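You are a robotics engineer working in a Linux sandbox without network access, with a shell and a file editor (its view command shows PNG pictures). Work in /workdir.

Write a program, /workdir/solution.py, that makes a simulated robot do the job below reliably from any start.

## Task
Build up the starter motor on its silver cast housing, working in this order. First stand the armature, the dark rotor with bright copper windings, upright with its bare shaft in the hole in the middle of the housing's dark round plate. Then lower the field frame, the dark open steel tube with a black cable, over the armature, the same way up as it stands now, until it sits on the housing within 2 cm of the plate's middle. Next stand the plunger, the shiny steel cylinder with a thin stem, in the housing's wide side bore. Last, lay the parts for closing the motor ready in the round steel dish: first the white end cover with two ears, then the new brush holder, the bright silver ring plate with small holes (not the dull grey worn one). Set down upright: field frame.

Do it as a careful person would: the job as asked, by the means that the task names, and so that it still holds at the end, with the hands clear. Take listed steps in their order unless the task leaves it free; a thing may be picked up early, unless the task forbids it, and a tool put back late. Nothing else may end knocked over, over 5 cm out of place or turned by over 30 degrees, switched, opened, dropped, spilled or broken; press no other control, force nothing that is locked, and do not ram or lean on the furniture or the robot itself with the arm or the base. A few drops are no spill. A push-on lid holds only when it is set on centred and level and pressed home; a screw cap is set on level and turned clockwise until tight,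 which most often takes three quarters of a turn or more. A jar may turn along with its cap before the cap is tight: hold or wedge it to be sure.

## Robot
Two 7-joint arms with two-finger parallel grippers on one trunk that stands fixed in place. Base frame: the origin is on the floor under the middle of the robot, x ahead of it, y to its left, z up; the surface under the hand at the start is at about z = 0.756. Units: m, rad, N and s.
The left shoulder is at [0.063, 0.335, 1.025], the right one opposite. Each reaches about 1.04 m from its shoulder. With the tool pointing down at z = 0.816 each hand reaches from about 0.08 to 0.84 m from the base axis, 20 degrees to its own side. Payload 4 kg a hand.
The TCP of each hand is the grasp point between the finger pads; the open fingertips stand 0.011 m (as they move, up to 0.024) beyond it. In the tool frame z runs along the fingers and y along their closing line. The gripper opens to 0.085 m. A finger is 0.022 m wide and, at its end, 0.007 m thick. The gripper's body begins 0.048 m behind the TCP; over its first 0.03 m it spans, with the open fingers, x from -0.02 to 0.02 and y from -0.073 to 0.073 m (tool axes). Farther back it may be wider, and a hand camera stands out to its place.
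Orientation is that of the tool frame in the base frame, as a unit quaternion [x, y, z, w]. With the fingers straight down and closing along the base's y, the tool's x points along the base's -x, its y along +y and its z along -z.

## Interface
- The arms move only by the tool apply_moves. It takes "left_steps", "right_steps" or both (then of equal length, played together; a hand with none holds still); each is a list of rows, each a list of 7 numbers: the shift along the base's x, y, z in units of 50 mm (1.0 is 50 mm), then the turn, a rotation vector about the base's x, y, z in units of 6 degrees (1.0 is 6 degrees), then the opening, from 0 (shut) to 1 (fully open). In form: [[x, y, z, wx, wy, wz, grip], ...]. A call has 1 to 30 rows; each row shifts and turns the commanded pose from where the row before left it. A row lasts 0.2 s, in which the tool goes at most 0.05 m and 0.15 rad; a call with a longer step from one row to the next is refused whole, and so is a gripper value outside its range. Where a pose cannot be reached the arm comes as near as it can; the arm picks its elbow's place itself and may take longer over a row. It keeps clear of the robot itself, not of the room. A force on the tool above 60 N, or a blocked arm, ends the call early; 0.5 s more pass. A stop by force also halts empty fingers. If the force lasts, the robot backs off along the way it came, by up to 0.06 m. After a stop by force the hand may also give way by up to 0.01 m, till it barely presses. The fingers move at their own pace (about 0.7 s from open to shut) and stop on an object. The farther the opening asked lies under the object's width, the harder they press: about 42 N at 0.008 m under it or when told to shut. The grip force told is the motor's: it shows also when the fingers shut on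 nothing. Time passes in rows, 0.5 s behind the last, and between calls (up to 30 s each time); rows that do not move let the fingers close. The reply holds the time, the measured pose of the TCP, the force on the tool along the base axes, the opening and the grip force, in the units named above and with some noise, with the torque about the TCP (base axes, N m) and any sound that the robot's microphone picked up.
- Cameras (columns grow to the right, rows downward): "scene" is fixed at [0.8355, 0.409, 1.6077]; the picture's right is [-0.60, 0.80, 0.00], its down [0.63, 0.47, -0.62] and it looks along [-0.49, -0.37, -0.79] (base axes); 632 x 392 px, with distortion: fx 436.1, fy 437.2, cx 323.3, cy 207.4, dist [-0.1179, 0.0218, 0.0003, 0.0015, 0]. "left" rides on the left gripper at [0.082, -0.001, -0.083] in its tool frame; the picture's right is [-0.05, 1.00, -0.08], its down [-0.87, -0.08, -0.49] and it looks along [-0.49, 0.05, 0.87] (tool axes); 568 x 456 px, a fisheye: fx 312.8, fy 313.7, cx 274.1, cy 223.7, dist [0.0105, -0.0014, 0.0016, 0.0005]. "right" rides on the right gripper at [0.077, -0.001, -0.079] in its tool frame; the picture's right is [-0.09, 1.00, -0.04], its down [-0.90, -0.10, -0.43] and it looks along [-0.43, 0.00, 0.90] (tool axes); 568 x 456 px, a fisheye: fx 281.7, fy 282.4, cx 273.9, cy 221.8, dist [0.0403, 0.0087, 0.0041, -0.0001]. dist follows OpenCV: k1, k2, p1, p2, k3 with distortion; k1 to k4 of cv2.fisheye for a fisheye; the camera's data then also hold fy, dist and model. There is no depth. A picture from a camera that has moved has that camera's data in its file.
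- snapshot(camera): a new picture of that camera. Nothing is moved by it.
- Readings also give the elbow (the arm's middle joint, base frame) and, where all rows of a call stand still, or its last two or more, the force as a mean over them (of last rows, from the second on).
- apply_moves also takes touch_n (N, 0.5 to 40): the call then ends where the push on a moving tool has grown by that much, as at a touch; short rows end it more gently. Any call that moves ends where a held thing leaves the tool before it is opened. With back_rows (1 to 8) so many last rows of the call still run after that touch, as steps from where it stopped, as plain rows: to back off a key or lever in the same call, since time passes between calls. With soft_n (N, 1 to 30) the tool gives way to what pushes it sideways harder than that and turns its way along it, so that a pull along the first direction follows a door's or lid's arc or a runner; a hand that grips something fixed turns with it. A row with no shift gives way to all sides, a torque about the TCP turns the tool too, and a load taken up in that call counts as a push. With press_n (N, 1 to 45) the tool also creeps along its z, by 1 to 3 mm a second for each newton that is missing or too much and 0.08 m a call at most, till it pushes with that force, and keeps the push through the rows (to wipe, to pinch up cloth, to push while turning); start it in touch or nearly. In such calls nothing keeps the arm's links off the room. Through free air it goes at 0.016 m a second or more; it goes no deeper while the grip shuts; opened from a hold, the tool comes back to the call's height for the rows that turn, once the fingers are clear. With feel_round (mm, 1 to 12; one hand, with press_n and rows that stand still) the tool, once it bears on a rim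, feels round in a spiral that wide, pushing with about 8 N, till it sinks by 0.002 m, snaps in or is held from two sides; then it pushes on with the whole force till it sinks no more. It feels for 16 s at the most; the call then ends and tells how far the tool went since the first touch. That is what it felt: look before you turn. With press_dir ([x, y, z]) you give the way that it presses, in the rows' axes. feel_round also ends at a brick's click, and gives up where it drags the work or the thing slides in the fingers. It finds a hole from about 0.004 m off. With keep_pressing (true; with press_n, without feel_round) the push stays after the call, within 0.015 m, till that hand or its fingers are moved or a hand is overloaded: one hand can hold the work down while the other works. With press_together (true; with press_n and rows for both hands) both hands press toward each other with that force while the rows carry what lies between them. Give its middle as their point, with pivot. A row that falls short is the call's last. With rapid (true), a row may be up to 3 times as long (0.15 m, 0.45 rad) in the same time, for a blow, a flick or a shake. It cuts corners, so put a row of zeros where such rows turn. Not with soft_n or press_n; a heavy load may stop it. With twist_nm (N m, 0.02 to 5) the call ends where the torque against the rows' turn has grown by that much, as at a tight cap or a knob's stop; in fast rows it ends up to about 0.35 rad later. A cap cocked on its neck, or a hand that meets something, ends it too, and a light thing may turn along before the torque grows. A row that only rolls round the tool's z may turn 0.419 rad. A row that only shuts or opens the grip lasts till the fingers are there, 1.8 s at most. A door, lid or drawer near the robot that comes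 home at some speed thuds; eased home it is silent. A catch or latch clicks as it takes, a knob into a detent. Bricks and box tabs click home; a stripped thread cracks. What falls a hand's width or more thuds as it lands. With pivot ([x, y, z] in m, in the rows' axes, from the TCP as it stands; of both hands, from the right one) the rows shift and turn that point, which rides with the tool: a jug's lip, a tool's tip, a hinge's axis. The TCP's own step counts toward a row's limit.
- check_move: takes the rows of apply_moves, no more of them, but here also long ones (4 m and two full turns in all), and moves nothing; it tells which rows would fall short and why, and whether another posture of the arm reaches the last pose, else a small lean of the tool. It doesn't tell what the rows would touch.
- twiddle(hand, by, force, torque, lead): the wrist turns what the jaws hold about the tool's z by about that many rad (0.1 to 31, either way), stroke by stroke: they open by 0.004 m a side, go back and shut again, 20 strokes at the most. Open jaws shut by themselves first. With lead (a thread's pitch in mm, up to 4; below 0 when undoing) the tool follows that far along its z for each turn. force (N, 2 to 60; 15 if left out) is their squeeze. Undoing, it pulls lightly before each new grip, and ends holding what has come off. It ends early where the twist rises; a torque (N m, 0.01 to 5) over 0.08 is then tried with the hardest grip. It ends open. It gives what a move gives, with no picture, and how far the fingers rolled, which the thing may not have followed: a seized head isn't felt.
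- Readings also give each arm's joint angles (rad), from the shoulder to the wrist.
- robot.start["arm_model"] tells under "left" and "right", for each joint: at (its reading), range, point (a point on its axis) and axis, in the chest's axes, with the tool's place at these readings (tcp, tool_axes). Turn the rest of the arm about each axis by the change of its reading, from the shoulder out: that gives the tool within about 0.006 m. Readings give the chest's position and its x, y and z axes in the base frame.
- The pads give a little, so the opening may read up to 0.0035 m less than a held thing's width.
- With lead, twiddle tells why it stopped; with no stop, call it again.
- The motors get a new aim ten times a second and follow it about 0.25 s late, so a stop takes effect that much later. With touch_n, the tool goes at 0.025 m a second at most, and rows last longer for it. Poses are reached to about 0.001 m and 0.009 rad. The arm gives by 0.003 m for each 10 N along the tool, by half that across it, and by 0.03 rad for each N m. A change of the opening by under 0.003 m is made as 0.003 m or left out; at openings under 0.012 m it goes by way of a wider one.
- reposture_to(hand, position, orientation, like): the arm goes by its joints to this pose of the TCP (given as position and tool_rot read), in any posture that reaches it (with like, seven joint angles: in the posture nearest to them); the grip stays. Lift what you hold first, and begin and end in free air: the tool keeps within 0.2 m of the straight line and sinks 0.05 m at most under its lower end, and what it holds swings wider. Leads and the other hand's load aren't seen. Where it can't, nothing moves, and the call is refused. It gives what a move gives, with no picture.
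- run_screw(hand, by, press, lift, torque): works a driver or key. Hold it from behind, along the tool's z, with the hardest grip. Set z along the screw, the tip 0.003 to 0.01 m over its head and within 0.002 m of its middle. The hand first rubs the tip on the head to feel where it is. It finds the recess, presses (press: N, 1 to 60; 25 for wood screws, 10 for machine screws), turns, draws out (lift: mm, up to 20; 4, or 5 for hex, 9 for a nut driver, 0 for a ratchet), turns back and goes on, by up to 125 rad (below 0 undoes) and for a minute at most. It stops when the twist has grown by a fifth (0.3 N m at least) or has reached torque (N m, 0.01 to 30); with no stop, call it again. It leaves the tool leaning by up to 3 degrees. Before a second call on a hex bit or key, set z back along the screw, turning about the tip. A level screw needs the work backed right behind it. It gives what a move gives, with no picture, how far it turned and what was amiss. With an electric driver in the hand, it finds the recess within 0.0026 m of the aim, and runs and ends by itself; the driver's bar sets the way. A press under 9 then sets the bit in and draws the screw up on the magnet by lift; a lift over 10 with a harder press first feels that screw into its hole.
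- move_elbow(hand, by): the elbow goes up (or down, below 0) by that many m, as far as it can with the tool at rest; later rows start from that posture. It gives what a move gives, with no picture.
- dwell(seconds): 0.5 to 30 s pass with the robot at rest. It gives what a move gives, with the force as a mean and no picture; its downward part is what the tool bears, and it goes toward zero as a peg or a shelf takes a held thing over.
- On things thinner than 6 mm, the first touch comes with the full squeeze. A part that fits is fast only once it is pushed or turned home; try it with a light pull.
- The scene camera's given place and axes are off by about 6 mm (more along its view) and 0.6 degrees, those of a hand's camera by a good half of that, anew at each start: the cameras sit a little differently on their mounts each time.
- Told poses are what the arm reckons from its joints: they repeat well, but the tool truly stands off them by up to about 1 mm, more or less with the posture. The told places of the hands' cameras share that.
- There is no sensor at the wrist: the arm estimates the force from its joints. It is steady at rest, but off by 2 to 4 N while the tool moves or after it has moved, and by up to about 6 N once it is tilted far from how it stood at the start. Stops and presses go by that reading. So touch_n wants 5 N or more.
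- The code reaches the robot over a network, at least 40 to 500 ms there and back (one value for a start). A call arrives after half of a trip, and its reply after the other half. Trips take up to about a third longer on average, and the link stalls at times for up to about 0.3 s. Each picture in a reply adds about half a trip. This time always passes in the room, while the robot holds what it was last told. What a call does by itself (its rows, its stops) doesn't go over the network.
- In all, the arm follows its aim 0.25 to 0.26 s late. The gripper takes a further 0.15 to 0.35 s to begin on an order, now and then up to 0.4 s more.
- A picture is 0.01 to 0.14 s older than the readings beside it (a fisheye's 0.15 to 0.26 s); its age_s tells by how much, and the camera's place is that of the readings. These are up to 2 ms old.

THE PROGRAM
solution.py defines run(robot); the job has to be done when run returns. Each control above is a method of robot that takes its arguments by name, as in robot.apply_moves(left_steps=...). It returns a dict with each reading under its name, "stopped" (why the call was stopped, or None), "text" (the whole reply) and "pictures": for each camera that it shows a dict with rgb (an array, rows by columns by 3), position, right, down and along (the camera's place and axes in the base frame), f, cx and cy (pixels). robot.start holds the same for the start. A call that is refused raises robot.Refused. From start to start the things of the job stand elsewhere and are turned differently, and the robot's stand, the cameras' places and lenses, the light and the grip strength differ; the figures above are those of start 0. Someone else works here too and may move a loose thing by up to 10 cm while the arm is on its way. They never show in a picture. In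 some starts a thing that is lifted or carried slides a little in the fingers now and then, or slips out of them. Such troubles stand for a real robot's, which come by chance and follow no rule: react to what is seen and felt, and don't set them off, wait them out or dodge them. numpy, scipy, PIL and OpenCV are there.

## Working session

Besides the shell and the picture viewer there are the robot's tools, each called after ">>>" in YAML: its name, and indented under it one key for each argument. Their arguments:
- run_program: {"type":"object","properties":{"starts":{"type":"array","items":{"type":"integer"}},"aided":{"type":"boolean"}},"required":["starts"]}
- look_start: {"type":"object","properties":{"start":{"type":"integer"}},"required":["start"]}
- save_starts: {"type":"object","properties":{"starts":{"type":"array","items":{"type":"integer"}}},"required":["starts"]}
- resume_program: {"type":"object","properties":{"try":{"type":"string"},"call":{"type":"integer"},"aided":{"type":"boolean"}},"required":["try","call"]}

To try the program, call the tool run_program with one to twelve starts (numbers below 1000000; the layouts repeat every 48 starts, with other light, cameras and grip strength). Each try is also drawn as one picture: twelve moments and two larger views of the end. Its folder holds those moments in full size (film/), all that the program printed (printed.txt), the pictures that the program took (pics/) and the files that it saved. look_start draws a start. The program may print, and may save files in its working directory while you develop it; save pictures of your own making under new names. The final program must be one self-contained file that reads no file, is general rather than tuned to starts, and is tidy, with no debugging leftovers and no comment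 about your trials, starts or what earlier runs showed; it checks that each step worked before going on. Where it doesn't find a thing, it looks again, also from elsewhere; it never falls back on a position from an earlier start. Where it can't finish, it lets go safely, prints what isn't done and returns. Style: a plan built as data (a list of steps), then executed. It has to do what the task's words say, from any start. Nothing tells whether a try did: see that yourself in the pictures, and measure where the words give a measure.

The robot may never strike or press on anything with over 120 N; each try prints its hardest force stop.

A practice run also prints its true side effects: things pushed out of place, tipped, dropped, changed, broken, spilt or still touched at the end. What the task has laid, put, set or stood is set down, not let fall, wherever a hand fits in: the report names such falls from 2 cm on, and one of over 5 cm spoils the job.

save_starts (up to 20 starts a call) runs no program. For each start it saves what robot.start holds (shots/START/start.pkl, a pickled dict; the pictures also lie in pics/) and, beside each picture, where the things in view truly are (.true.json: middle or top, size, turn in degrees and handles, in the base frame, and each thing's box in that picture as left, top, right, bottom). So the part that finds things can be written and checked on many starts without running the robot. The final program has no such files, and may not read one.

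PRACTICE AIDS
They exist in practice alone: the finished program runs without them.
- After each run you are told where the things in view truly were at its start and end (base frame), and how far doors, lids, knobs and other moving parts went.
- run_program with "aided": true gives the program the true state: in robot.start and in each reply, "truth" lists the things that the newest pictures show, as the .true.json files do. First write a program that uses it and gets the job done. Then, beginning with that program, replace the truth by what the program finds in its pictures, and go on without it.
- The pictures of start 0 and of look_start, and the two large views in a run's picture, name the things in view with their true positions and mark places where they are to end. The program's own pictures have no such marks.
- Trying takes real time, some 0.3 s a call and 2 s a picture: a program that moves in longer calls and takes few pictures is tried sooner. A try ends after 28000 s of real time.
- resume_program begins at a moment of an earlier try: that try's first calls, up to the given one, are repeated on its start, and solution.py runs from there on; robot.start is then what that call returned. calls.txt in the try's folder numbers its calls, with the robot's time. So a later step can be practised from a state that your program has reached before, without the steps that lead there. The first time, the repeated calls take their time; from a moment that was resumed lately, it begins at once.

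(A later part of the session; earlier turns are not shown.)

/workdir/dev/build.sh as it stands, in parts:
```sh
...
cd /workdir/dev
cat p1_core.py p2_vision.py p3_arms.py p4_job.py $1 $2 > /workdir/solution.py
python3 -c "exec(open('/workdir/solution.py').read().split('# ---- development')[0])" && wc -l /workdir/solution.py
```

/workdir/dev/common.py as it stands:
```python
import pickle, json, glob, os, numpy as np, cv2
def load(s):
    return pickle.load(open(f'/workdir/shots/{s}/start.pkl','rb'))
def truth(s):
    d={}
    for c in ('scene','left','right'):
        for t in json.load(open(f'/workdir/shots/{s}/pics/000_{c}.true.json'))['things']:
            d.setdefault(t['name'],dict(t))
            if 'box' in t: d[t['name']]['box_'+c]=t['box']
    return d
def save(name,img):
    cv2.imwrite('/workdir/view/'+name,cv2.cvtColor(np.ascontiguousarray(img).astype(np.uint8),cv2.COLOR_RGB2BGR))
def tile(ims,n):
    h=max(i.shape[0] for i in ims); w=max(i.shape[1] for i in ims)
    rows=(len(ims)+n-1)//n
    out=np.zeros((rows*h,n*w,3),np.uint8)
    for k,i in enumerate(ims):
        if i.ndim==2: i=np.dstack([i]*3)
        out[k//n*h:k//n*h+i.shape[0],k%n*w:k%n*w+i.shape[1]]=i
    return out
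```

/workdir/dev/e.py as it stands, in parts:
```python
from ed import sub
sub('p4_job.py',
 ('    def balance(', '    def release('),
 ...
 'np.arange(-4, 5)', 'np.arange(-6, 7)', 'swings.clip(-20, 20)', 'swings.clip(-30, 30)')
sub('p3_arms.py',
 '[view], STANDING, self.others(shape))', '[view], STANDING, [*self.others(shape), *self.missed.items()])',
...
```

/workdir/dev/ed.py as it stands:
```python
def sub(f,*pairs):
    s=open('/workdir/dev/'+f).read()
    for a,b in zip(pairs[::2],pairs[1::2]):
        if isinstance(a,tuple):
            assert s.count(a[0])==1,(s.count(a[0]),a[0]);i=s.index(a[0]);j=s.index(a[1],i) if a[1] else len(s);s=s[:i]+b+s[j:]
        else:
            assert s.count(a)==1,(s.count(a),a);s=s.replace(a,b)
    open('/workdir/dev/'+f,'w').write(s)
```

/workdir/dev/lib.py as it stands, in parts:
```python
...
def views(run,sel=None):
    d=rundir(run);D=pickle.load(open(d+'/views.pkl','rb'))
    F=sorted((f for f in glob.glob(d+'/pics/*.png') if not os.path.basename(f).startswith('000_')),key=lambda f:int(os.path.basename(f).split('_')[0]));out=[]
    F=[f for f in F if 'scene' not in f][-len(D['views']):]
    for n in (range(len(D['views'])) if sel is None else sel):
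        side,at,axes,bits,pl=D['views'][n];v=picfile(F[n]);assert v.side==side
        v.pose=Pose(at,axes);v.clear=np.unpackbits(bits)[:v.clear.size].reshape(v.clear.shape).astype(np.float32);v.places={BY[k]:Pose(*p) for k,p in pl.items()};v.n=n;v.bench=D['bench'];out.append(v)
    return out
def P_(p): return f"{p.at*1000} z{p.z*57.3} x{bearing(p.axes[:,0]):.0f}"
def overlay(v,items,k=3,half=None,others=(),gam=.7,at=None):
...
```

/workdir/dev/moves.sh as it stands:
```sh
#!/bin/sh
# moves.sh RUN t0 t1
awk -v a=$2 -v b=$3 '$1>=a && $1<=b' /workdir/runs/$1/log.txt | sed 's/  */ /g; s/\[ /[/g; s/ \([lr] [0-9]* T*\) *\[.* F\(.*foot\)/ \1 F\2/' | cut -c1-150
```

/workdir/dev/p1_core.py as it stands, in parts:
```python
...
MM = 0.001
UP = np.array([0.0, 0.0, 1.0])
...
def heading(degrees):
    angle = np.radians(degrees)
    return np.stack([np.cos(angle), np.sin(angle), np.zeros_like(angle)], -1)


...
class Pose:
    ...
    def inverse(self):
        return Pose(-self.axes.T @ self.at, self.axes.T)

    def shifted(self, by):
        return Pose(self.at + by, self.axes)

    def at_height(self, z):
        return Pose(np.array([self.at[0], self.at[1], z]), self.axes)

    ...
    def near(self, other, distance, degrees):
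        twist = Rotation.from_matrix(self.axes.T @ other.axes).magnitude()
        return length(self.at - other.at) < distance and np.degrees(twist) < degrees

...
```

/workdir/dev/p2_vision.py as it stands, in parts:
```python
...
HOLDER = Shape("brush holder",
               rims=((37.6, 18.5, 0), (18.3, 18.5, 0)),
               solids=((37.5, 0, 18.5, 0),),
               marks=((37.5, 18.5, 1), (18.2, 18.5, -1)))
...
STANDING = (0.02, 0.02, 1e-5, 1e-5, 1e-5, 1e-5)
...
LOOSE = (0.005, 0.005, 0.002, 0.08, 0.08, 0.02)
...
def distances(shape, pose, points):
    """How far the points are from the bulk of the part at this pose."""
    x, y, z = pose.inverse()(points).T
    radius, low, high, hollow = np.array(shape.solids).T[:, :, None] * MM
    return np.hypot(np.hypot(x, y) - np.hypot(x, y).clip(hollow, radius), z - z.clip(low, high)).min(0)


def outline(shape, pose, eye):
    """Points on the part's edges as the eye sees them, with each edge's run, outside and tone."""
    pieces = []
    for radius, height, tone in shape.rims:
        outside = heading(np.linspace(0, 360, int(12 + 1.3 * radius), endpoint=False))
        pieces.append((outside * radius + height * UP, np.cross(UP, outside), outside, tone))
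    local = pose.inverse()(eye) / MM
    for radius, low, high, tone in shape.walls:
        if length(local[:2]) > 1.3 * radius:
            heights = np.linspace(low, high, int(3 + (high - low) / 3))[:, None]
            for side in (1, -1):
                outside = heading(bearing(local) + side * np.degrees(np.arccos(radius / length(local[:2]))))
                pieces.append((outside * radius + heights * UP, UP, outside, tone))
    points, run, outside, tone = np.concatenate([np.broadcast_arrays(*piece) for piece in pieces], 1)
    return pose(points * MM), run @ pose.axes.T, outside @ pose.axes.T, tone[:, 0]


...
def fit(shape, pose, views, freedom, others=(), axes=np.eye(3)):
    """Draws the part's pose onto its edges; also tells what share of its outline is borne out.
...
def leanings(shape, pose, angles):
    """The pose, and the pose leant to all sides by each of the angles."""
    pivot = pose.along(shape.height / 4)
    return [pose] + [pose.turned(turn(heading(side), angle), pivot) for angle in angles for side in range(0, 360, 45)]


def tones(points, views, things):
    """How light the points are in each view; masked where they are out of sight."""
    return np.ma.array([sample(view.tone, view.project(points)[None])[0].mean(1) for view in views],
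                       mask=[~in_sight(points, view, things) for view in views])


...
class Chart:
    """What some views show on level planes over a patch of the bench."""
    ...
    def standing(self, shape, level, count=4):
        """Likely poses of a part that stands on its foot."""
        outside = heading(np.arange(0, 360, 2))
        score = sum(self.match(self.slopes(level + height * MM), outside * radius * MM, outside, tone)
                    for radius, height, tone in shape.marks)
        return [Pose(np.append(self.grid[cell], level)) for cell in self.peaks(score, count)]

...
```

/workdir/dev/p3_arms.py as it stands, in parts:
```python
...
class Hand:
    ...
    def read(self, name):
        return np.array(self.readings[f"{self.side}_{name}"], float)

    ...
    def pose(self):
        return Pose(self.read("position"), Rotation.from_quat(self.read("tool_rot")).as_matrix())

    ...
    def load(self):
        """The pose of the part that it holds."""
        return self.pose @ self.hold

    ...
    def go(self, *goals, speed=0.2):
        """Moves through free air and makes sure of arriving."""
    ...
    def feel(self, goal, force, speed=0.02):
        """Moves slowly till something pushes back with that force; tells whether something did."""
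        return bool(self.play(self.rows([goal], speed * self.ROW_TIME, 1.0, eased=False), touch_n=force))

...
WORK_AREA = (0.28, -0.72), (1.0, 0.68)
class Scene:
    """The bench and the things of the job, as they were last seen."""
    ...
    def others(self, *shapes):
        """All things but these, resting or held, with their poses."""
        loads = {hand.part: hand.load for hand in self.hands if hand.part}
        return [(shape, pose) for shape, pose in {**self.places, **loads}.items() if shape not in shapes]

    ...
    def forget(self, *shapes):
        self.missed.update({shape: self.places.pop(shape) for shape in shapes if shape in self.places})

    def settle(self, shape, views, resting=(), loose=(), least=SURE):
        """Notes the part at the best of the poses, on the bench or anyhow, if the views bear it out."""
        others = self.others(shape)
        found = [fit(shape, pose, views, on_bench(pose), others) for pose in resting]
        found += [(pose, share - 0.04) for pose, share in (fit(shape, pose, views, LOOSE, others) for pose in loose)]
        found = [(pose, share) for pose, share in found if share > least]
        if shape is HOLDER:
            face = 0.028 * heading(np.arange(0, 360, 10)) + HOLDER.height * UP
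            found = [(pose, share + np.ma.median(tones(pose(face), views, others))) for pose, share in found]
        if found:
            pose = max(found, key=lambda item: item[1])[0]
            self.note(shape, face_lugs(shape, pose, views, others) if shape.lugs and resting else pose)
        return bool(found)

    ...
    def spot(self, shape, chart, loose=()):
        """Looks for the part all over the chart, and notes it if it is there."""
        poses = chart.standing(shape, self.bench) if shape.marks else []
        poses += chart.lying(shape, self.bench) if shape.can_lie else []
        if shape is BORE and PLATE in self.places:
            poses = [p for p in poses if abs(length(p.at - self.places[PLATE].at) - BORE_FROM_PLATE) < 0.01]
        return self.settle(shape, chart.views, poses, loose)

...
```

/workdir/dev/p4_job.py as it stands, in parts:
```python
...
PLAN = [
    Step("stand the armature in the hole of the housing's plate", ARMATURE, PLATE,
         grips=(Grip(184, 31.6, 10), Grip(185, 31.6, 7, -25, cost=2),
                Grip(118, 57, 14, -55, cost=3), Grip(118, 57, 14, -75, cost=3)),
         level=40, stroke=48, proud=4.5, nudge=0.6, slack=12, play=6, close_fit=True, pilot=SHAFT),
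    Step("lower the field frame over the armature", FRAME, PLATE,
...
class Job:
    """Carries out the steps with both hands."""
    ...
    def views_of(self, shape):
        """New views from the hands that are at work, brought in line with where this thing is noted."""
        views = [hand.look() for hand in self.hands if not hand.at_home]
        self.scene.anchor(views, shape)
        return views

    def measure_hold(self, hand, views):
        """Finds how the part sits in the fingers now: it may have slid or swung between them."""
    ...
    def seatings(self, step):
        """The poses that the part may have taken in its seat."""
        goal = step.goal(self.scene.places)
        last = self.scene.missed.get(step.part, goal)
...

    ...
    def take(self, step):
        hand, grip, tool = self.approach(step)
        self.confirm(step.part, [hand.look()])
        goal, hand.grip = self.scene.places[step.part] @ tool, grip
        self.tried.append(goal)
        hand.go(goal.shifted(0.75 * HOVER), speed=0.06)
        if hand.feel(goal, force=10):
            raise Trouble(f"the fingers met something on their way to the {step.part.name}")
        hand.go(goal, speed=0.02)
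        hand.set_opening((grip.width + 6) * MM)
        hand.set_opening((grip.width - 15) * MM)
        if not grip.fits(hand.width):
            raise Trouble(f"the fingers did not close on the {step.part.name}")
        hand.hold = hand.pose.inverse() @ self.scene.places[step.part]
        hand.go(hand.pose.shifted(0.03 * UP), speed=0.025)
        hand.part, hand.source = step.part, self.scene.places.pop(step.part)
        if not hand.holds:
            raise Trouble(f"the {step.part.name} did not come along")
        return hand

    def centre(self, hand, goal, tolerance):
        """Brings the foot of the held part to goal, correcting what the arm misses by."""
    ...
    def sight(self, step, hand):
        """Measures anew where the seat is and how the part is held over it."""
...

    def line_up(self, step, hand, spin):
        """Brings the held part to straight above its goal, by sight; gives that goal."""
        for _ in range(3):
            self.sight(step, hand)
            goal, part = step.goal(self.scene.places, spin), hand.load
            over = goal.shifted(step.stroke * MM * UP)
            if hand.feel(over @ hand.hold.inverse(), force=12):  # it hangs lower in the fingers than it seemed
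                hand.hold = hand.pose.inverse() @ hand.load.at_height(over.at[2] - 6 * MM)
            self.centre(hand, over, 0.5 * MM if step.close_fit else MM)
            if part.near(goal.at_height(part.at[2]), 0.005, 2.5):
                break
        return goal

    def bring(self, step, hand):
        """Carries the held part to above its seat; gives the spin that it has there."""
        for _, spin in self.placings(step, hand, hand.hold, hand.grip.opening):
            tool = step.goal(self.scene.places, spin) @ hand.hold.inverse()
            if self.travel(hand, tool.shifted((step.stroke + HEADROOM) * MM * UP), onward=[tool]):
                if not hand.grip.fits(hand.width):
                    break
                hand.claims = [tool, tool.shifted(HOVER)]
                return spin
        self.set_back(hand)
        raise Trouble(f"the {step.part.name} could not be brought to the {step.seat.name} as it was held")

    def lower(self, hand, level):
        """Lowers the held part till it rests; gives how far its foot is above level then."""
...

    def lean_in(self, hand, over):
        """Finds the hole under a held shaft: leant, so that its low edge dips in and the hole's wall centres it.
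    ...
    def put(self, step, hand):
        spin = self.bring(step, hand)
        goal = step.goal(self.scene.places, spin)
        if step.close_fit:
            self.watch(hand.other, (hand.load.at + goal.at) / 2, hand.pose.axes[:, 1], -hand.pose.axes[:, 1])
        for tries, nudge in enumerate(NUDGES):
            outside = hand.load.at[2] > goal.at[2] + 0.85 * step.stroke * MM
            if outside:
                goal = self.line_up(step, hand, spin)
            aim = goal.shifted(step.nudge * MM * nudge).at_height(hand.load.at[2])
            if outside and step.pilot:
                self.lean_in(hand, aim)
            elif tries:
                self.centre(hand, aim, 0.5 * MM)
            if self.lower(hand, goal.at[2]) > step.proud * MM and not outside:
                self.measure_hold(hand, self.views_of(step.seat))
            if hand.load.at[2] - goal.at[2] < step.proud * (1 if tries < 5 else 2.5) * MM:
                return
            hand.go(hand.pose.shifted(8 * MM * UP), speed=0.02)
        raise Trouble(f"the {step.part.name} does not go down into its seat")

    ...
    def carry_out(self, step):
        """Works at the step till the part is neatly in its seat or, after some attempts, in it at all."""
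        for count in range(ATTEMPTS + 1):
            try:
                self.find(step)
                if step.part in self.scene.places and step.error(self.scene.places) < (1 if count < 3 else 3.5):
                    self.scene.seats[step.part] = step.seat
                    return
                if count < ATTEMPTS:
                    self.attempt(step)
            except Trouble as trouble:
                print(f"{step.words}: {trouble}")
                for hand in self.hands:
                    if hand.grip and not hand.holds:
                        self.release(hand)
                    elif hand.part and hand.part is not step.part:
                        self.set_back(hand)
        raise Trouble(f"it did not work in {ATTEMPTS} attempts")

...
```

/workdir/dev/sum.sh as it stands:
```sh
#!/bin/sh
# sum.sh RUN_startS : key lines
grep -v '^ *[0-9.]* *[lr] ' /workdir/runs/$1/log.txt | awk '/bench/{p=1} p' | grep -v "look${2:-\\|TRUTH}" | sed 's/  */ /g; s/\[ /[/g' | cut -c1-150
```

>>> run_program:
  starts: [5,20,8,13]
  aided: true

```text
start 5: the program ran to its end; ended at 510 s after 259 calls; force stops 0; side effects: brush holder was let fall 5 cm into its place; picture: runs/031_start5/film.png
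truly, at the start (base frame, m): armature middle [0.628, -0.272, 0.858], turned -54.0 degrees; housing bearing bore top [0.577, -0.117, 0.792], turned -88.0 degrees; field frame middle [0.601, 0.161, 0.82], turned 116.0 degrees; field frame seat top [0.577, -0.117, 0.834], turned -88.0 degrees; solenoid plunger middle [0.448, -0.218, 0.764], turned -86.0 degrees; plunger bore top [0.529, -0.012, 0.77], turned -88.0 degrees; end cover middle [0.642, 0.302, 0.772], turned -93.0 degrees; screw dish top [0.43, 0.382, 0.766], turned 96.0 degrees; brush holder middle [0.441, 0.103, 0.762], turned 50.0 degrees; drive housing middle [0.557, -0.071, 0.795], turned -88.0 degrees; number two carbon brush middle [0.425, 0.117, 0.761], slid to -0.0 (shut 0.0, open 0.007); number one carbon brush middle [0.455, 0.119, 0.761], slid to -0.0 (shut 0.0, open 0.007); steel parts dish middle [0.43, 0.382, 0.773], turned 96.0 degrees; field lead middle [0.616, 0.224, 0.794]
truly, at the end (base frame, m): armature middle [0.577, -0.118, 0.898], turned -39.0 degrees; housing bearing bore top [0.577, -0.117, 0.792], turned -88.0 degrees; field frame middle [0.584, -0.111, 0.902], turned 42.0 degrees; field frame seat top [0.577, -0.117, 0.834], turned -88.0 degrees; solenoid plunger middle [0.53, -0.012, 0.821], turned -66.0 degrees; plunger bore top [0.529, -0.012, 0.77], turned -88.0 degrees; end cover middle [0.42, 0.399, 0.785], turned -136.0 degrees; screw dish top [0.429, 0.382, 0.766], turned 96.0 degrees; brush holder middle [0.431, 0.197, 0.762], turned -22.0 degrees; empty pail middle [0.508, 0.654, 0.872], turned 81.0 degrees; steel parts dish middle [0.429, 0.382, 0.773], turned 96.0 degrees
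truly, parts that move: number two carbon brush slides from 0 (shut) to 7 (open) mm: -0 at the start, -0 to -0 on the way, -0 at the end; number one carbon brush slides from 0 (shut) to 7 (open) mm: -0 at the start, -0 to -0 on the way, -0 at the end; number four carbon brush slides from 0 (shut) to 7 (open) mm: -0 at the start, -0 to -0 on the way, -0 at the end; shift lever turns from 0 (shut) to 25 (open) degrees: -0 at the start, -0 to -0 on the way, -0 at the end; number three carbon brush slides from 0 (shut) to 7 (open) mm: -0 at the start, -0 to -0 on the way, -0 at the end; empty pail handle turns from 0 (shut) to 236 (open) degrees: -0 at the start, -0 to -0 on the way, -0 at the end
done: stand the armature in the hole of the housing's plate
done: lower the field frame over the armature
done: stand the plunger in the side bore
done: lay the end cover in the dish
lay the new brush holder in the dish: the brush holder has slipped from the fingers
lay the new brush holder in the dish: the fingers did not close on the brush holder
lay the new brush holder in the dish: the fingers did not close on the brush holder
done: lay the new brush holder in the dish

start 20: the program ran to its end; ended at 557 s after 312 calls; force stops 0; side effects: none; picture: runs/031_start20/film.png
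truly, at the start (base frame, m): armature middle [0.576, -0.396, 0.864], turned 177.0 degrees; housing bearing bore top [0.546, -0.154, 0.799], turned -92.0 degrees; field frame middle [0.561, 0.066, 0.826], turned -158.0 degrees; field frame seat top [0.546, -0.154, 0.841], turned -92.0 degrees; solenoid plunger middle [0.411, -0.246, 0.77], turned -91.0 degrees; plunger bore top [0.507, -0.046, 0.777], turned -92.0 degrees; end cover middle [0.635, 0.26, 0.778], turned -97.0 degrees; screw dish top [0.429, 0.355, 0.773], turned -78.0 degrees; brush holder middle [0.389, -0.141, 0.768], turned 169.0 degrees; field lead middle [0.498, 0.084, 0.8]; number two carbon brush middle [0.385, -0.161, 0.767], slid to -0.0 (shut 0.0, open 0.007); drive housing middle [0.53, -0.107, 0.802], turned -92.0 degrees; number three carbon brush middle [0.409, -0.145, 0.767], slid to -0.0 (shut 0.0, open 0.007); steel parts dish middle [0.429, 0.355, 0.78], turned -78.0 degrees; shift lever middle [0.51, -0.056, 0.793], turned to -0.0 degrees (shut 0.0, open 25.0)
truly, at the end (base frame, m): armature middle [0.547, -0.154, 0.904], turned -171.0 degrees; housing bearing bore top [0.546, -0.154, 0.799], turned -92.0 degrees; field frame middle [0.553, -0.16, 0.908], turned -39.0 degrees; field frame seat top [0.546, -0.154, 0.841], turned -92.0 degrees; solenoid plunger middle [0.507, -0.047, 0.828], turned -69.0 degrees; plunger bore top [0.507, -0.046, 0.777], turned -92.0 degrees; end cover middle [0.419, 0.374, 0.792], turned -136.0 degrees; screw dish top [0.428, 0.357, 0.773], turned -79.0 degrees; brush holder middle [0.442, 0.333, 0.799], turned 175.0 degrees; empty pail middle [0.491, 0.701, 0.876], turned 57.0 degrees; empty pail handle middle [0.532, 0.765, 0.906], turned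 to -0.0 degrees (shut 0.0, open 236.0); number four carbon brush middle [0.447, 0.351, 0.807], slid to -0.0 (shut 0.0, open 0.007); number one carbon brush middle [0.423, 0.335, 0.807], slid to -0.0 (shut 0.0, open 0.007); steel parts dish middle [0.428, 0.357, 0.78], turned -79.0 degrees; number three carbon brush middle [0.461, 0.332, 0.789], slid to -0.0 (shut 0.0, open 0.007); number two carbon brush middle [0.436, 0.315, 0.789], slid to -0.0 (shut 0.0, open 0.007)
truly, parts that move: number two carbon brush slides from 0 (shut) to 7 (open) mm: -0 at the start, -0 to -0 on the way, -0 at the end; number three carbon brush slides from 0 (shut) to 7 (open) mm: -0 at the start, -0 to -0 on the way, -0 at the end; shift lever turns from 0 (shut) to 25 (open) degrees: -0 at the start, -0 to -0 on the way, -0 at the end; number four carbon brush slides from 0 (shut) to 7 (open) mm: -0 at the start, -0 to -0 on the way, -0 at the end; number one carbon brush slides from 0 (shut) to 7 (open) mm: -0 at the start, -0 to -0 on the way, -0 at the end; empty pail handle turns from 0 (shut) to 236 (open) degrees: -0 at the start, -0 to -0 on the way, -0 at the end
done: stand the armature in the hole of the housing's plate
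lower the field frame over the armature: the field frame does not go down into its seat
done: lower the field frame over the armature
done: stand the plunger in the side bore
done: lay the end cover in the dish
done: lay the new brush holder in the dish

start 8: the program ran to its end; ended at 402 s after 203 calls; force stops 0; side effects: none; picture: runs/031_start8/film.png
truly, at the start (base frame, m): armature middle [0.545, -0.35, 0.868], turned 92.0 degrees; housing bearing bore top [0.602, -0.179, 0.803], turned -93.0 degrees; field frame middle [0.598, 0.068, 0.83], turned 61.0 degrees; field frame seat top [0.602, -0.179, 0.845], turned -93.0 degrees; solenoid plunger middle [0.466, -0.268, 0.774], turned -91.0 degrees; end cover middle [0.69, 0.237, 0.782], turned -95.0 degrees; screw dish top [0.505, 0.298, 0.777], turned -59.0 degrees; brush holder middle [0.442, -0.159, 0.772], turned 105.0 degrees; field lead middle [0.658, 0.093, 0.804]; number three carbon brush middle [0.447, -0.18, 0.771], slid to -0.0 (shut 0.0, open 0.007); steel parts dish middle [0.505, 0.298, 0.784], turned -59.0 degrees; shift lever middle [0.567, -0.08, 0.798], turned to -0.0 degrees (shut 0.0, open 25.0); drive housing middle [0.587, -0.131, 0.806], turned -93.0 degrees
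truly, at the end (base frame, m): armature middle [0.604, -0.176, 0.909], turned 106.0 degrees; housing bearing bore top [0.602, -0.179, 0.803], turned -93.0 degrees; field frame middle [0.612, -0.171, 0.915], turned 26.0 degrees; field frame seat top [0.602, -0.179, 0.845], turned -93.0 degrees; solenoid plunger middle [0.564, -0.07, 0.832], turned -70.0 degrees; plunger bore top [0.564, -0.07, 0.781], turned -93.0 degrees; end cover middle [0.495, 0.316, 0.796], turned -134.0 degrees; screw dish top [0.505, 0.298, 0.777], turned -59.0 degrees; brush holder middle [0.519, 0.275, 0.806], turned 100.0 degrees; empty pail middle [0.574, 0.681, 0.889], turned 79.0 degrees; empty pail handle middle [0.59, 0.761, 0.921], turned to -0.0 degrees (shut 0.0, open 236.0); number one carbon brush middle [0.515, 0.293, 0.816], slid to -0.0 (shut 0.0, open 0.007); number two carbon brush middle [0.499, 0.269, 0.809], slid to -0.0 (shut 0.0, open 0.007); number four carbon brush middle [0.538, 0.281, 0.801], slid to -0.0 (shut 0.0, open 0.007); steel parts dish middle [0.505, 0.298, 0.784], turned -59.0 degrees
truly, parts that move: number three carbon brush slides from 0 (shut) to 7 (open) mm: -0 at the start, -0 to -0 on the way, -0 at the end; shift lever turns from 0 (shut) to 25 (open) degrees: -0 at the start, -0 to -0 on the way, -0 at the end; number four carbon brush slides from 0 (shut) to 7 (open) mm: -0 at the start, -0 to -0 on the way, -0 at the end; number one carbon brush slides from 0 (shut) to 7 (open) mm: -0 at the start, -0 to -0 on the way, -0 at the end; number two carbon brush slides from 0 (shut) to 7 (open) mm: -0 at the start, -0 to -0 on the way, -0 at the end; empty pail handle turns from 0 (shut) to 236 (open) degrees: -0 at the start, -0 to -0 on the way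, -0 at the end; impact wrench anvil turns from 0 (shut) to 360 (open) degrees: 0 at the start, 0 to 0 on the way, 0 at the end
done: stand the armature in the hole of the housing's plate
done: lower the field frame over the armature
done: stand the plunger in the side bore
done: lay the end cover in the dish
done: lay the new brush holder in the dish

start 13: the program ran to its end; ended at 469 s after 218 calls; force stops 0; side effects: none; picture: runs/031_start13/film.png
truly, at the start (base frame, m): armature middle [0.5, -0.322, 0.858], turned 13.0 degrees; housing bearing bore top [0.564, -0.147, 0.792], turned -92.0 degrees; field frame middle [0.606, 0.127, 0.82], turned 88.0 degrees; field frame seat top [0.564, -0.147, 0.834], turned -92.0 degrees; solenoid plunger middle [0.429, -0.238, 0.763], turned -91.0 degrees; plunger bore top [0.525, -0.039, 0.77], turned -92.0 degrees; end cover middle [0.649, 0.245, 0.771], turned 25.0 degrees; screw dish top [0.434, 0.196, 0.766], turned 79.0 degrees; brush holder middle [0.412, 0.052, 0.762], turned -168.0 degrees; drive housing middle [0.548, -0.1, 0.795], turned -92.0 degrees; shift lever middle [0.528, -0.049, 0.787], turned to -0.0 degrees (shut 0.0, open 25.0); steel parts dish middle [0.434, 0.196, 0.773], turned 79.0 degrees; number four carbon brush middle [0.408, 0.072, 0.761], slid to -0.0 (shut 0.0, open 0.007); number three carbon brush middle [0.433, 0.056, 0.761], slid to -0.0 (shut 0.0, open 0.007); field lead middle [0.649, 0.176, 0.793]; foil seal middle [0.764, -0.455, 0.821], its own corners [[0.754, -0.419, 0.82], [0.738, -0.482, 0.821], [0.775, -0.492, 0.821], [0.791, -0.428, 0.821]], 100% lying open
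truly, at the end (base frame, m): armature middle [0.564, -0.147, 0.898], turned 42.0 degrees; housing bearing bore top [0.564, -0.147, 0.792], turned -92.0 degrees; field frame middle [0.573, -0.144, 0.902], turned 26.0 degrees; field frame seat top [0.564, -0.147, 0.834], turned -92.0 degrees; solenoid plunger middle [0.525, -0.039, 0.821], turned -69.0 degrees; plunger bore top [0.525, -0.039, 0.77], turned -92.0 degrees; end cover middle [0.424, 0.213, 0.785], turned 16.0 degrees; screw dish top [0.434, 0.197, 0.766], turned 79.0 degrees; brush holder middle [0.452, 0.173, 0.793], turned -161.0 degrees; empty pail handle middle [0.478, 0.679, 0.899], turned to -0.0 degrees (shut 0.0, open 236.0); empty pail middle [0.538, 0.633, 0.869], turned 143.0 degrees
truly, parts that move: shift lever turns from 0 (shut) to 25 (open) degrees: -0 at the start, -0 to -0 on the way, -0 at the end; number four carbon brush slides from 0 (shut) to 7 (open) mm: -0 at the start, -0 to -0 on the way, -0 at the end; number three carbon brush slides from 0 (shut) to 7 (open) mm: -0 at the start, -0 to -0 on the way, -0 at the end; number two carbon brush slides from 0 (shut) to 7 (open) mm: -0 at the start, -0 to -0 on the way, -0 at the end; number one carbon brush slides from 0 (shut) to 7 (open) mm: -0 at the start, -0 to -0 on the way, -0 at the end; empty pail handle turns from 0 (shut) to 236 (open) degrees: -0 at the start, -0 to -0 on the way, -0 at the end
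done: stand the armature in the hole of the housing's plate
done: lower the field frame over the armature
done: stand the plunger in the side bore
done: lay the end cover in the dish
done: lay the new brush holder in the dish
```

```bash
cd /workdir/dev; ./sum.sh 031_start5 " " | awk '/STEP 4/{p=1} p' | cut -c1-130; ./moves.sh 031_start5 412 470 | grep " l " | head -24 | sed 's/z\[[^]]*\]//g'; echo; ./moves.sh 031_start20 175 360 | grep "touch\|hold\|TRO\|TRUTH field frame \[" | sed 's/ e[0-9/]* / /' | cut -c1-125
```

```text
 407.1 STEP 4 brush holder call 206
 417.9 GRIP brush holder left 17 0 [441.3 103. 770.4] z[-0. 0. -57.3] x-30 1.4s
 417.9 confirm brush holder [0.95] [-0.5 0.3 0. ]
 417.9 TRUTH brush holder [0.441, 0.103, 0.762] 50.0 0 [0.752, 0.771]
 432.9 TROUBLE the brush holder has slipped from the fingers [440.4 294.7 837.7] []
 438.9 SEARCH brush holder
 451.9 settle brush holder [419.5 408.1 764.7] z[1.7 -9.2 56.5] x-0 [0.9, 0.87, 0.8, 0.62, 0.6, 0.59] 4.4s
 451.9 TRUTH brush holder [0.431, 0.197, 0.762] -22.0 180 [0.752, 0.771]
 451.9 ERROR brush holder 3.07
 465.4 GRIP brush holder left 17 -25 [420.1 402.3 786. ] z[-1.4 32.2 -47.4] x89 0.1s
 465.4 confirm brush holder [0.62] [1.2 -0.8 0. ]
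 465.4 TRUTH brush holder [0.431, 0.197, 0.762] -22.0 180 [0.752, 0.771]
 474.9 TROUBLE the fingers did not close on the brush holder []
 480.1 ERROR brush holder 3.01
 489.4 GRIP brush holder left 17 -25 [420.7 401.6 786.1] z[4.8 31.4 -47.7] x72 0.1s
 489.4 confirm brush holder [0.55] [1.6 -1.3 0. ]
 489.4 TRUTH brush holder [0.431, 0.197, 0.762] -22.0 180 [0.752, 0.771]
 499.6 TROUBLE the fingers did not close on the brush holder []
 505.3 ERROR brush holder 2.92
 509.9 END
 417.9 l 18 [442.3 102.4 834.9]  x-30 F [-0.3 0.3 0.5] w85.2 e6/61 
 419.6 l 5 [440.9 103.3 819.3]  x-30 F [2. 0.4 0.1] w85.2 e6/61 
 422.9 l 13 T [440.5 103.7 769.4]  x-30 F [1.8 -1. -1.2] w85.2 e6/58 
 424.1 l 3 [440.8 102.9 770.6]  x-30 F [0.5 -0.7 -0.8] w85.2 e6/58 
 425.5 l 4 [440.8 102.9 770.7]  x-30 F [0.5 -0.7 -0.8] w81.3 e6/58 
 427.3 l 4 [440.8 102.9 771. ]  x-30 F [0.6 -0.8 0.5] w75.1 e6/58 
 429.9 l 10 [441.2 103. 800. ]  x-30 F [1.9 -0.6 -3.7] w75.1 e6/60 
 434.7 l 4 [444. 287.2 855.1]  x-52 F [0.3 -0.7 -1. ] w65.3 e6/60 
 436.5 l 4 [443.9 287.2 855. ]  x-52 F [-0.4 -0.8 -0.9] w85.2 e6/60 
 438.9 l 9 [444. 287.8 920.6]  x-52 F [-1.7 -0.2 -1.7] w85.2 e6/62 
 442.9 l 15 [428.3 222.9 1090.3]  x-90 F [0.1 2.4 -0.3] w85.2 e4/68 
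 447.4 l 17 [510.9 277.1 1091.5]  x-0 F [0. -1.3 -0.4] w85.2 e2/66 
 451.9 l 17 [455.7 360. 1091.5]  x90 F [1. 0. -2.1] w85.2 e0/68 
 460.8 l 17 [386.1 533.9 1134.9]  x0 F [0.2 -1.7 -1.8] w85.2 e0/68 
 465.4 l 18 [419.4 402.5 850.6]  x89 F [0.4 0.2 1.1] w85.2 e13/60 
 467.2 l 5 [421.5 401.9 834.6]  x89 F [-1.6 -1.6 3.1] w85.2 e13/58 

 188.0 hold [-77.8 0.7 75.2] z[42.2 -0.1 -38.7] x-165 -> [-77.5 0.3 103.6] z[33.9 0. -46.2] x-168 [0.78, 0.76, 0.53, 0.49, 0.
 188.0 TRUTH field frame [0.549, -0.154, 1.092] -54.0 11 [1.014, 1.169]
 198.6 hold [-77.5 0.3 103.6] z[33.9 0. -46.2] x-168 -> [-69. 1.3 110.8] z[29.9 0. -48.9] x-168 [0.67, 0.61, 0.56, 0.53, 0.49
 198.6 TRUTH field frame [0.552, -0.155, 1.086] -54.0 5 [1.014, 1.158]
 204.2 hold [-69. 1.3 110.8] z[29.9 0. -48.9] x-168 -> [-60.4 1.6 116. ] z[25.7 0. -51.2] x-169 [0.67, 0.65, 0.49, 0.48, 0.46
 204.2 TRUTH field frame [0.551, -0.157, 1.086] -54.0 4 [1.014, 1.158]
 214.8 r 44 T F [0.7 -0.5 -13.7] w76.8 foot [547.6 -154.3 932.8] z[-0.3 -0.2 57.3] x-90 touch
 222.9 r 24 T F [-0.7 1.1 -11.8] w76.8 foot [546.5 -152.7 932.6] z[-0.2 -0.1 57.3] x-90 touch
 222.9 hold [-60.4 1.6 116. ] z[25.7 0. -51.2] x-169 -> [-59.4 0.5 118.3] z[24.7 0. -51.7] x-169 [0.82, 0.82, 0.64, 0.56, 0.5
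 222.9 TRUTH field frame [0.549, -0.159, 0.998] -54.0 1 [0.929, 1.066]
 230.0 r 23 T F [-1.1 -0.6 -15.3] w76.8 foot [548.2 -155.8 931. ] z[0.2 -0.1 57.3] x-90 touch
 230.0 hold [-59.4 0.5 118.3] z[24.7 0. -51.7] x-169 -> [-54.8 0.3 120.5] z[22.6 0.1 -52.7] x-169 [0.78, 0.78, 0.72, 0.72, 0.
 230.0 TRUTH field frame [0.552, -0.16, 0.997] -54.0 3 [0.927, 1.067]
 236.1 r 24 T F [-1.3 0.7 -14.4] w76.8 foot [548.5 -153. 932.1] z[0.2 -0. 57.3] x-90 touch
 236.1 hold [-54.8 0.3 120.5] z[22.6 0.1 -52.7] x-169 -> [-53.2 0.9 122. ] z[21.5 0.1 -53.1] x-169 [0.7, 0.63, 0.57, 0.47, 0.
 236.1 TRUTH field frame [0.553, -0.158, 0.998] -54.0 1 [0.929, 1.066]
 245.8 r 24 T F [0.4 -0.1 -13.9] w76.8 foot [546.1 -154.6 932.1] z[-0.2 0.3 57.3] x-90 touch
 245.8 hold [-53.2 0.9 122. ] z[21.5 0.1 -53.1] x-169 -> [-50.7 1. 124.1] z[20.3 0.1 -53.6] x-169 [0.69, 0.65, 0.63, 0.52, 0.
 245.8 TRUTH field frame [0.549, -0.159, 0.998] -54.0 1 [0.929, 1.066]
 253.1 r 23 T F [-1.6 0.3 -15.6] w76.8 foot [549.1 -155.3 932.6] z[0. -0.4 57.3] x-90 touch
 253.1 hold [-50.7 1. 124.1] z[20.3 0.1 -53.6] x-169 -> [-45.8 0.1 126.7] z[18.1 0.2 -54.4] x-170 [0.78, 0.78, 0.7, 0.7, 0.62
 253.1 TRUTH field frame [0.552, -0.16, 0.998] -55.0 3 [0.928, 1.068]
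 260.6 r 24 T F [-2.3 0.4 -14.6] w76.8 foot [546.8 -152.8 931.5] z[0.1 0.2 57.3] x-90 touch
 260.6 hold [-45.8 0.1 126.7] z[18.1 0.2 -54.4] x-170 -> [-43.5 0.9 127.2] z[16.8 0.2 -54.8] x-170 [0.71, 0.58, 0.54, 0.53, 0
 260.6 TRUTH field frame [0.551, -0.158, 0.998] -54.0 1 [0.929, 1.066]
 268.3 r 24 T F [-1.8 0.1 -16.3] w76.8 foot [546.2 -156.7 931.5] z[0.1 -0.2 57.3] x-90 touch
 268.3 hold [-43.5 0.9 127.2] z[16.8 0.2 -54.8] x-170 -> [-39.4 1.2 131.6] z[14.6 0.2 -55.4] x-170 [0.69, 0.69, 0.66, 0.65, 0
 268.3 TRUTH field frame [0.549, -0.161, 0.997] -54.0 2 [0.927, 1.066]
 271.8 TROUBLE the field frame does not go down into its seat [546.3 -151.1 937.7] []
 291.6 hold [-39.4 1.2 131.6] z[14.6 0.2 -55.4] x-170 -> [-29.1 0.1 132.8] z[10.4 0.3 -56.4] x-170 [0.67, 0.64, 0.64, 0.59, 0
 291.6 TRUTH field frame [0.55, -0.156, 1.112] -40.0 4 [1.041, 1.184]
 296.5 hold [-29.1 0.1 132.8] z[10.4 0.3 -56.4] x-170 -> [-21.5 0.6 134.6] z[6.8 0.3 -56.9] x-170 [0.74, 0.73, 0.67, 0.67, 0.
 296.5 TRUTH field frame [0.553, -0.156, 1.086] -39.0 4 [1.015, 1.158]
 300.9 hold [-21.5 0.6 134.6] z[6.8 0.3 -56.9] x-170 -> [-13.2 0.3 135.8] z[3. 0.3 -57.2] x-170 [0.78, 0.78, 0.66, 0.66, 0.65
 300.9 TRUTH field frame [0.553, -0.156, 1.086] -39.0 4 [1.015, 1.157]
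 312.1 r 44 T F [-0.4 0.3 -14.8] w76.8 foot [548.5 -154.2 933.4] z[0. 0. 57.3] x-75 touch
 316.6 r 24 T F [0.5 1.6 -14.6] w76.8 foot [548.1 -152. 932.8] z[-0.1 -0.2 57.3] x-75 touch
 316.6 hold [-13.2 0.3 135.8] z[3. 0.3 -57.2] x-170 -> [-10.5 1.5 137.1] z[1.4 0.3 -57.3] x-170 [0.82, 0.82, 0.65, 0.63, 0.58
 316.6 TRUTH field frame [0.553, -0.157, 0.998] -39.0 2 [0.929, 1.067]
 322.6 r 23 T F [-1.5 1. -12.5] w76.8 foot [549.1 -153.9 932.7] z[-0.1 -0.1 57.3] x-75 touch
 322.6 hold [-10.5 1.5 137.1] z[1.4 0.3 -57.3] x-170 -> [-5.4 1.5 138. ] z[-0.9 0.4 -57.3] x-170 [0.84, 0.84, 0.68, 0.66, 0.6
 322.6 TRUTH field frame [0.552, -0.158, 0.998] -39.0 2 [0.928, 1.068]
 330.1 r 23 T F [1. 1.6 -14.9] w76.8 foot [549. -153.1 931.8] z[0.2 -0.1 57.3] x-75 touch
 330.1 hold [-5.4 1.5 138. ] z[-0.9 0.4 -57.3] x-170 -> [-2.3 1.8 138.4] z[-2.3 0.4 -57.3] x-170 [0.83, 0.83, 0.66, 0.56, 0.5
 330.1 TRUTH field frame [0.553, -0.158, 0.998] -40.0 2 [0.929, 1.067]
 338.7 r 23 T F [0.2 0.6 -14.2] w76.8 foot [546.7 -153.1 931.4] z[-0.1 0.1 57.3] x-75 touch
 338.7 hold [-2.3 1.8 138.4] z[-2.3 0.4 -57.3] x-170 -> [-0.2 2. 138.9] z[-3.3 0.3 -57.2] x-170 [0.83, 0.64, 0.57, 0.56, 0.53
 338.7 TRUTH field frame [0.55, -0.158, 0.997] -40.0 1 [0.929, 1.066]
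 346.1 r 23 T F [-1.3 1.8 -15.6] w76.8 foot [550.6 -154.8 932. ] z[-0. -0. 57.3] x-75 touch
 346.1 hold [-0.2 2. 138.9] z[-3.3 0.3 -57.2] x-170 -> [5.2 1.8 138.8] z[-5.6 0.3 -57. ] x-170 [0.84, 0.84, 0.66, 0.65, 0.61,
 346.1 TRUTH field frame [0.553, -0.158, 0.998] -39.0 2 [0.928, 1.068]
 355.1 r 24 T F [0.7 1.2 -14. ] w76.8 foot [548. -150.8 931.3] z[-0.2 0. 57.3] x-75 touch
 355.1 hold [5.2 1.8 138.8] z[-5.6 0.3 -57. ] x-170 -> [6.5 1.8 139.2] z[-6.2 0.3 -57. ] x-170 [0.78, 0.64, 0.58, 0.53, 0.53,
 355.1 TRUTH field frame [0.552, -0.156, 0.998] -39.0 1 [0.929, 1.066]
```

```bash
cd /workdir/dev; python - <<'E'
from common import *
import collections
n=collections.Counter()
for s in range(48):
    T=truth(s)
    w=[k for k in T if 'worn' in k or 'old' in k.split()]
    for k in w: n[k]+=1
    if s<12: print(s,[(k,T[k].get('centre')) for k in w if 'holder' in k], T.get('brush holder',{}).get('centre'))
print(n)
E
./moves.sh 031_start20 355 400 | grep "touch\|hold\|TRO\|TRUTH field frame \[" | sed 's/ e[0-9/]* / /' | cut -c1-125
```

```text
0 [] [0.388, 0.121, 0.765]
1 [] [0.408, 0.121, 0.774]
2 [] [0.503, 0.03, 0.765]
3 [] [0.449, 0.045, 0.768]
4 [] [0.42, 0.071, 0.775]
5 [] [0.441, 0.103, 0.762]
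6 [] [0.43, 0.104, 0.776]
7 [] [0.371, 0.238, 0.776]
8 [] [0.442, -0.159, 0.772]
9 [] [0.365, 0.188, 0.764]
10 [] [0.467, 0.088, 0.776]
11 [] [0.428, 0.138, 0.774]
Counter()
 355.1 r 24 T F [0.7 1.2 -14. ] w76.8 foot [548. -150.8 931.3] z[-0.2 0. 57.3] x-75 touch
 355.1 hold [5.2 1.8 138.8] z[-5.6 0.3 -57. ] x-170 -> [6.5 1.8 139.2] z[-6.2 0.3 -57. ] x-170 [0.78, 0.64, 0.58, 0.53, 0.53,
 355.1 TRUTH field frame [0.552, -0.156, 0.998] -39.0 1 [0.929, 1.066]
 368.1 r 13 T F [-1. 2.1 -12.6] w76.8 foot [547.9 -155.8 847.5] z[0.1 -0.3 57.3] x-75 touch
 368.1 hold [6.5 1.8 139.2] z[-6.2 0.3 -57. ] x-170 -> [11.6 2. 139.6] z[-8.6 0.2 -56.7] x-170 [0.77, 0.77, 0.72, 0.71, 0.69,
 368.1 TRUTH field frame [0.551, -0.16, 0.913] -39.0 3 [0.843, 0.984]
 376.4 TRUTH field frame [0.553, -0.16, 0.908] -39.0 0 [0.841, 0.976]
```

```bash
cd /workdir/dev; python - <<'E'
from common import *
import collections
n=collections.defaultdict(list)
for s in range(48):
    for k,t in truth(s).items(): n[k].append(t.get('centre',t.get('top')))
for k,v in n.items():
    if any(w in k for w in('holder','brush p','grey','ring','plate')): print(k,len(v),np.min(v,0),np.max(v,0))
print(len(n), [k for k in n if 'brush' in k])
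E
cat > t1.py <<'E'
from lib import *
for run in ('031_start5','031_start20','031_start8','031_start13','028_start37','028_start42'):
    V=views(run,range(15)); b=V[0].bench; pl=V[14].places
    ch=Chart(V[:14],*WORK_AREA); others=[(s,p) for s,p in pl.items() if s is not HOLDER]
    face = 0.028 * heading(np.arange(0, 360, 10)) + HOLDER.height * UP
    out=[]
    for p in ch.standing(HOLDER,b,6):
        q,s=fit(HOLDER,p,V[:14],STANDING,others)
        if s>.45: out.append(f"{q.at[:2]*1000} {s:.2f} {np.ma.median(tones(q(face),V[:14],others)):.2f}")
    print(run,out)
E
python t1.py
```

```text
housing bearing bore 47 [ 0.516 -0.22   0.792] [ 0.625 -0.025  0.809]
brush holder 48 [ 0.365 -0.159  0.761] [0.539 0.238 0.779]
20 ['brush holder', 'number two carbon brush', 'number three carbon brush', 'number four carbon brush', 'number one carbon brush']
031_start5 ['[441.3 103. ] 0.99 5.48']
031_start20 ['[ 389.1 -140.3] 0.97 5.45']
031_start8 ['[ 442.1 -158.7] 0.98 5.41']
031_start13 ['[411.2  51.4] 0.95 5.46']
028_start37 ['[473.3   2.9] 0.98 5.43']
028_start42 ['[459.9 131.4] 0.99 5.43']
```

View /workdir/start0/pics/000_left.png

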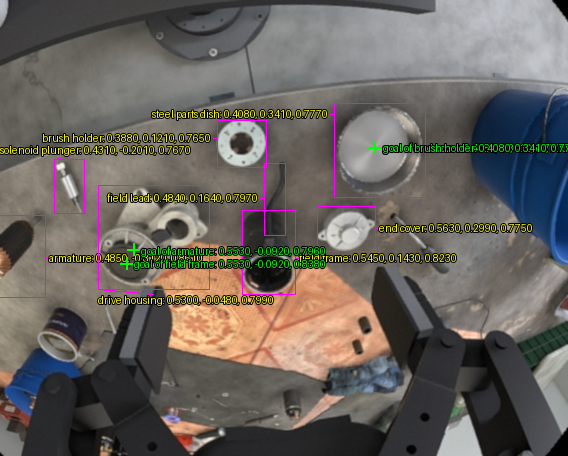

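```bash
cd /workdir/dev; cat > e1.py <<'E'
from ed import sub
sub('p2_vision.py',
'''def outline(shape, pose, eye):''',
'''def overlaps(shape, pose, others):
    """Whether the part at this pose would be inside one of the other things."""
    radius, low, high, hollow = max(shape.solids)
    core = pose(((radius + hollow) * heading(np.arange(0, 360, 40)) + (low + high) * UP) / 2 * MM)
    return any(np.median(distances(*thing, core)) == 0 for thing in others)


def outline(shape, pose, eye):''')
sub('p3_arms.py',
'''for pose, share in found if share > least]''','''for pose, share in found if share > least and not overlaps(shape, pose, others)]''')
sub('p4_job.py',
'''        self.tried.append(goal)
''','''        self.tried.append(goal)
        self.scene.forget(step.part)
''',
'''        hand.hold = hand.pose.inverse() @ self.scene.places[step.part]
''','''        hand.hold = hand.pose.inverse() @ self.scene.missed[step.part]
''',
'''self.scene.places.pop(step.part)''','''self.scene.missed.pop(step.part)''',
('''    def line_up(self''','''    def bring('''),
'''    def line_up(self, step, hand, spin):
        """Brings the held part to straight above its goal, by sight; gives that goal.

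        A part that keeps swinging back when it is righted is left as it hangs.
        """
        for righting in (True, True, False):
            self.sight(step, hand)
            goal, part = step.goal(self.scene.places, spin), hand.load
            over = Pose(goal.at + step.stroke * MM * UP, goal.axes if righting else part.axes)
            if hand.feel(over @ hand.hold.inverse(), force=12):  # it hangs lower in the fingers than it seemed
                hand.hold = hand.pose.inverse() @ hand.load.at_height(over.at[2] - 6 * MM)
            self.centre(hand, over, 0.5 * MM if step.close_fit else MM)
            if part.near(goal.at_height(part.at[2]), 0.005, 1.5 if step.close_fit else 4):
                break
        return goal

''',
('''            if outside:
                goal = self.line_up''','''            hand.go(hand.pose.shifted(8 * MM'''),
'''            if outside:
                goal = self.line_up(step, hand, spin)
            else:
                self.measure_hold(hand, self.views_of(step.seat))
            axes = hand.load.axes if outside or tries % 3 else goal.axes
            aim = Pose(goal.at + step.nudge * MM * nudge, axes).at_height(hand.load.at[2])
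            if outside and step.pilot:
                self.lean_in(hand, aim)
            elif tries:
                self.centre(hand, aim, 0.5 * MM)
            if self.lower(hand, goal.at[2]) < step.proud * (1 if tries < 5 else 2.5) * MM:
                return
''',
'''(1 if count < 3 else 3.5)''','''(1 if count < 3 else 3)''')
E
python e1.py; cat > t1.py <<'E'
from lib import *
import re
L=open('/workdir/runs/031_start5/log.txt').read().split('SEARCH brush holder')[1]
n=[int(x) for x in re.findall(r'look (\d+)',L)[:3]]
V=views('031_start5',n);sc=Scene([]);sc.bench=V[0].bench;sc.places=dict(V[0].places)
mid=np.array([.4404,.2947]);ch=Chart(V,mid-.24,mid+.24)
j=Job.__new__(Job);j.scene=sc
per=[l for lv in (.014,.035) for p in ch.standing(HOLDER,sc.bench+lv,2) for l in leanings(HOLDER,p,(15,30))]
oth=sc.others(HOLDER)
R=[fit(HOLDER,p,V,STANDING,oth) for p in ch.standing(HOLDER,sc.bench)]+[fit(HOLDER,p,V,LOOSE,oth) for p in j.seatings(PLAN[4])+per]
for p,s in sorted(R,key=lambda r:-r[1])[:9]: print(P_(p),round(s,2),overlaps(HOLDER,p,oth))
print(sc.spot(HOLDER,ch,j.seatings(PLAN[4])+per),P_(sc.places[HOLDER]))
save('a.png',tile([overlay(v,[(HOLDER,sc.places[HOLDER])],k=3,half=50) for v in V],3))
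E
python t1.py
```

```text
[419.5 408.1 764.8] z[ 1.7 -9.2 56.5] x-0 0.9 True
[423.  407.4 764.8] z[-5.9 -7.4 56.5] x-1 0.87 True
[416.  406.8 765.1] z[ 8.3 -6.2 56.3] x0 0.71 True
[431.3 197.  751.9] z[ 0.   0.  57.3] x-0 0.6 False
[432.4 203.6 766.4] z[ -1.8 -36.1  44.5] x-0 0.59 False
[437.3 192.8 763.8] z[-17.    8.   54.1] x3 0.58 False
[436.3 193.8 765.7] z[-24.   20.9  47.7] x5 0.58 False
[425.7 197.1 760.5] z[24.5  1.1 51.8] x-1 0.57 False
[427.6 201.2 760. ] z[ 16.5 -17.7  51.9] x3 0.57 False
True [431.3 197.  751.9] z[ 0.   0.  57.3] x-0
```

View /workdir/view/a.png

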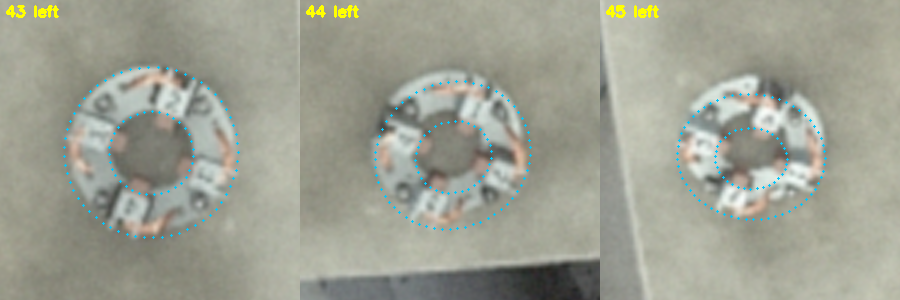

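```bash
cd /workdir/dev; python - <<'E'
from common import *
import collections
n=collections.defaultdict(collections.Counter)
for s in range(60):
    for k,t in truth(s).items():
        if k in('brush holder','end cover','armature','solenoid plunger','field frame'): n[k][(t['tilt'],tuple(t['size']))]+=1
print(dict(n))
E
grep -n " 45[0-9]\.\| 46[01]\." ../runs/031_start5/calls.txt | cut -c1-100
```

```text
{'armature': Counter({(0, (0.058, 0.058, 0.211)): 60}), 'field frame': Counter({(0, (0.095, 0.077, 0.135)): 60}), 'solenoid plunger': Counter({(90, (0.023, 0.023, 0.1)): 60}), 'end cover': Counter({(0, (0.11, 0.084, 0.038)): 58, (1, (0.11, 0.084, 0.038)): 2}), 'brush holder': Counter({(0, (0.075, 0.075, 0.019)): 60})}
230:230 451.9 s apply_moves
231:231 452.1 s snapshot
232:232 456.8 s check_move
233:233 460.8 s apply_moves
234:234 461.1 s check_move
```

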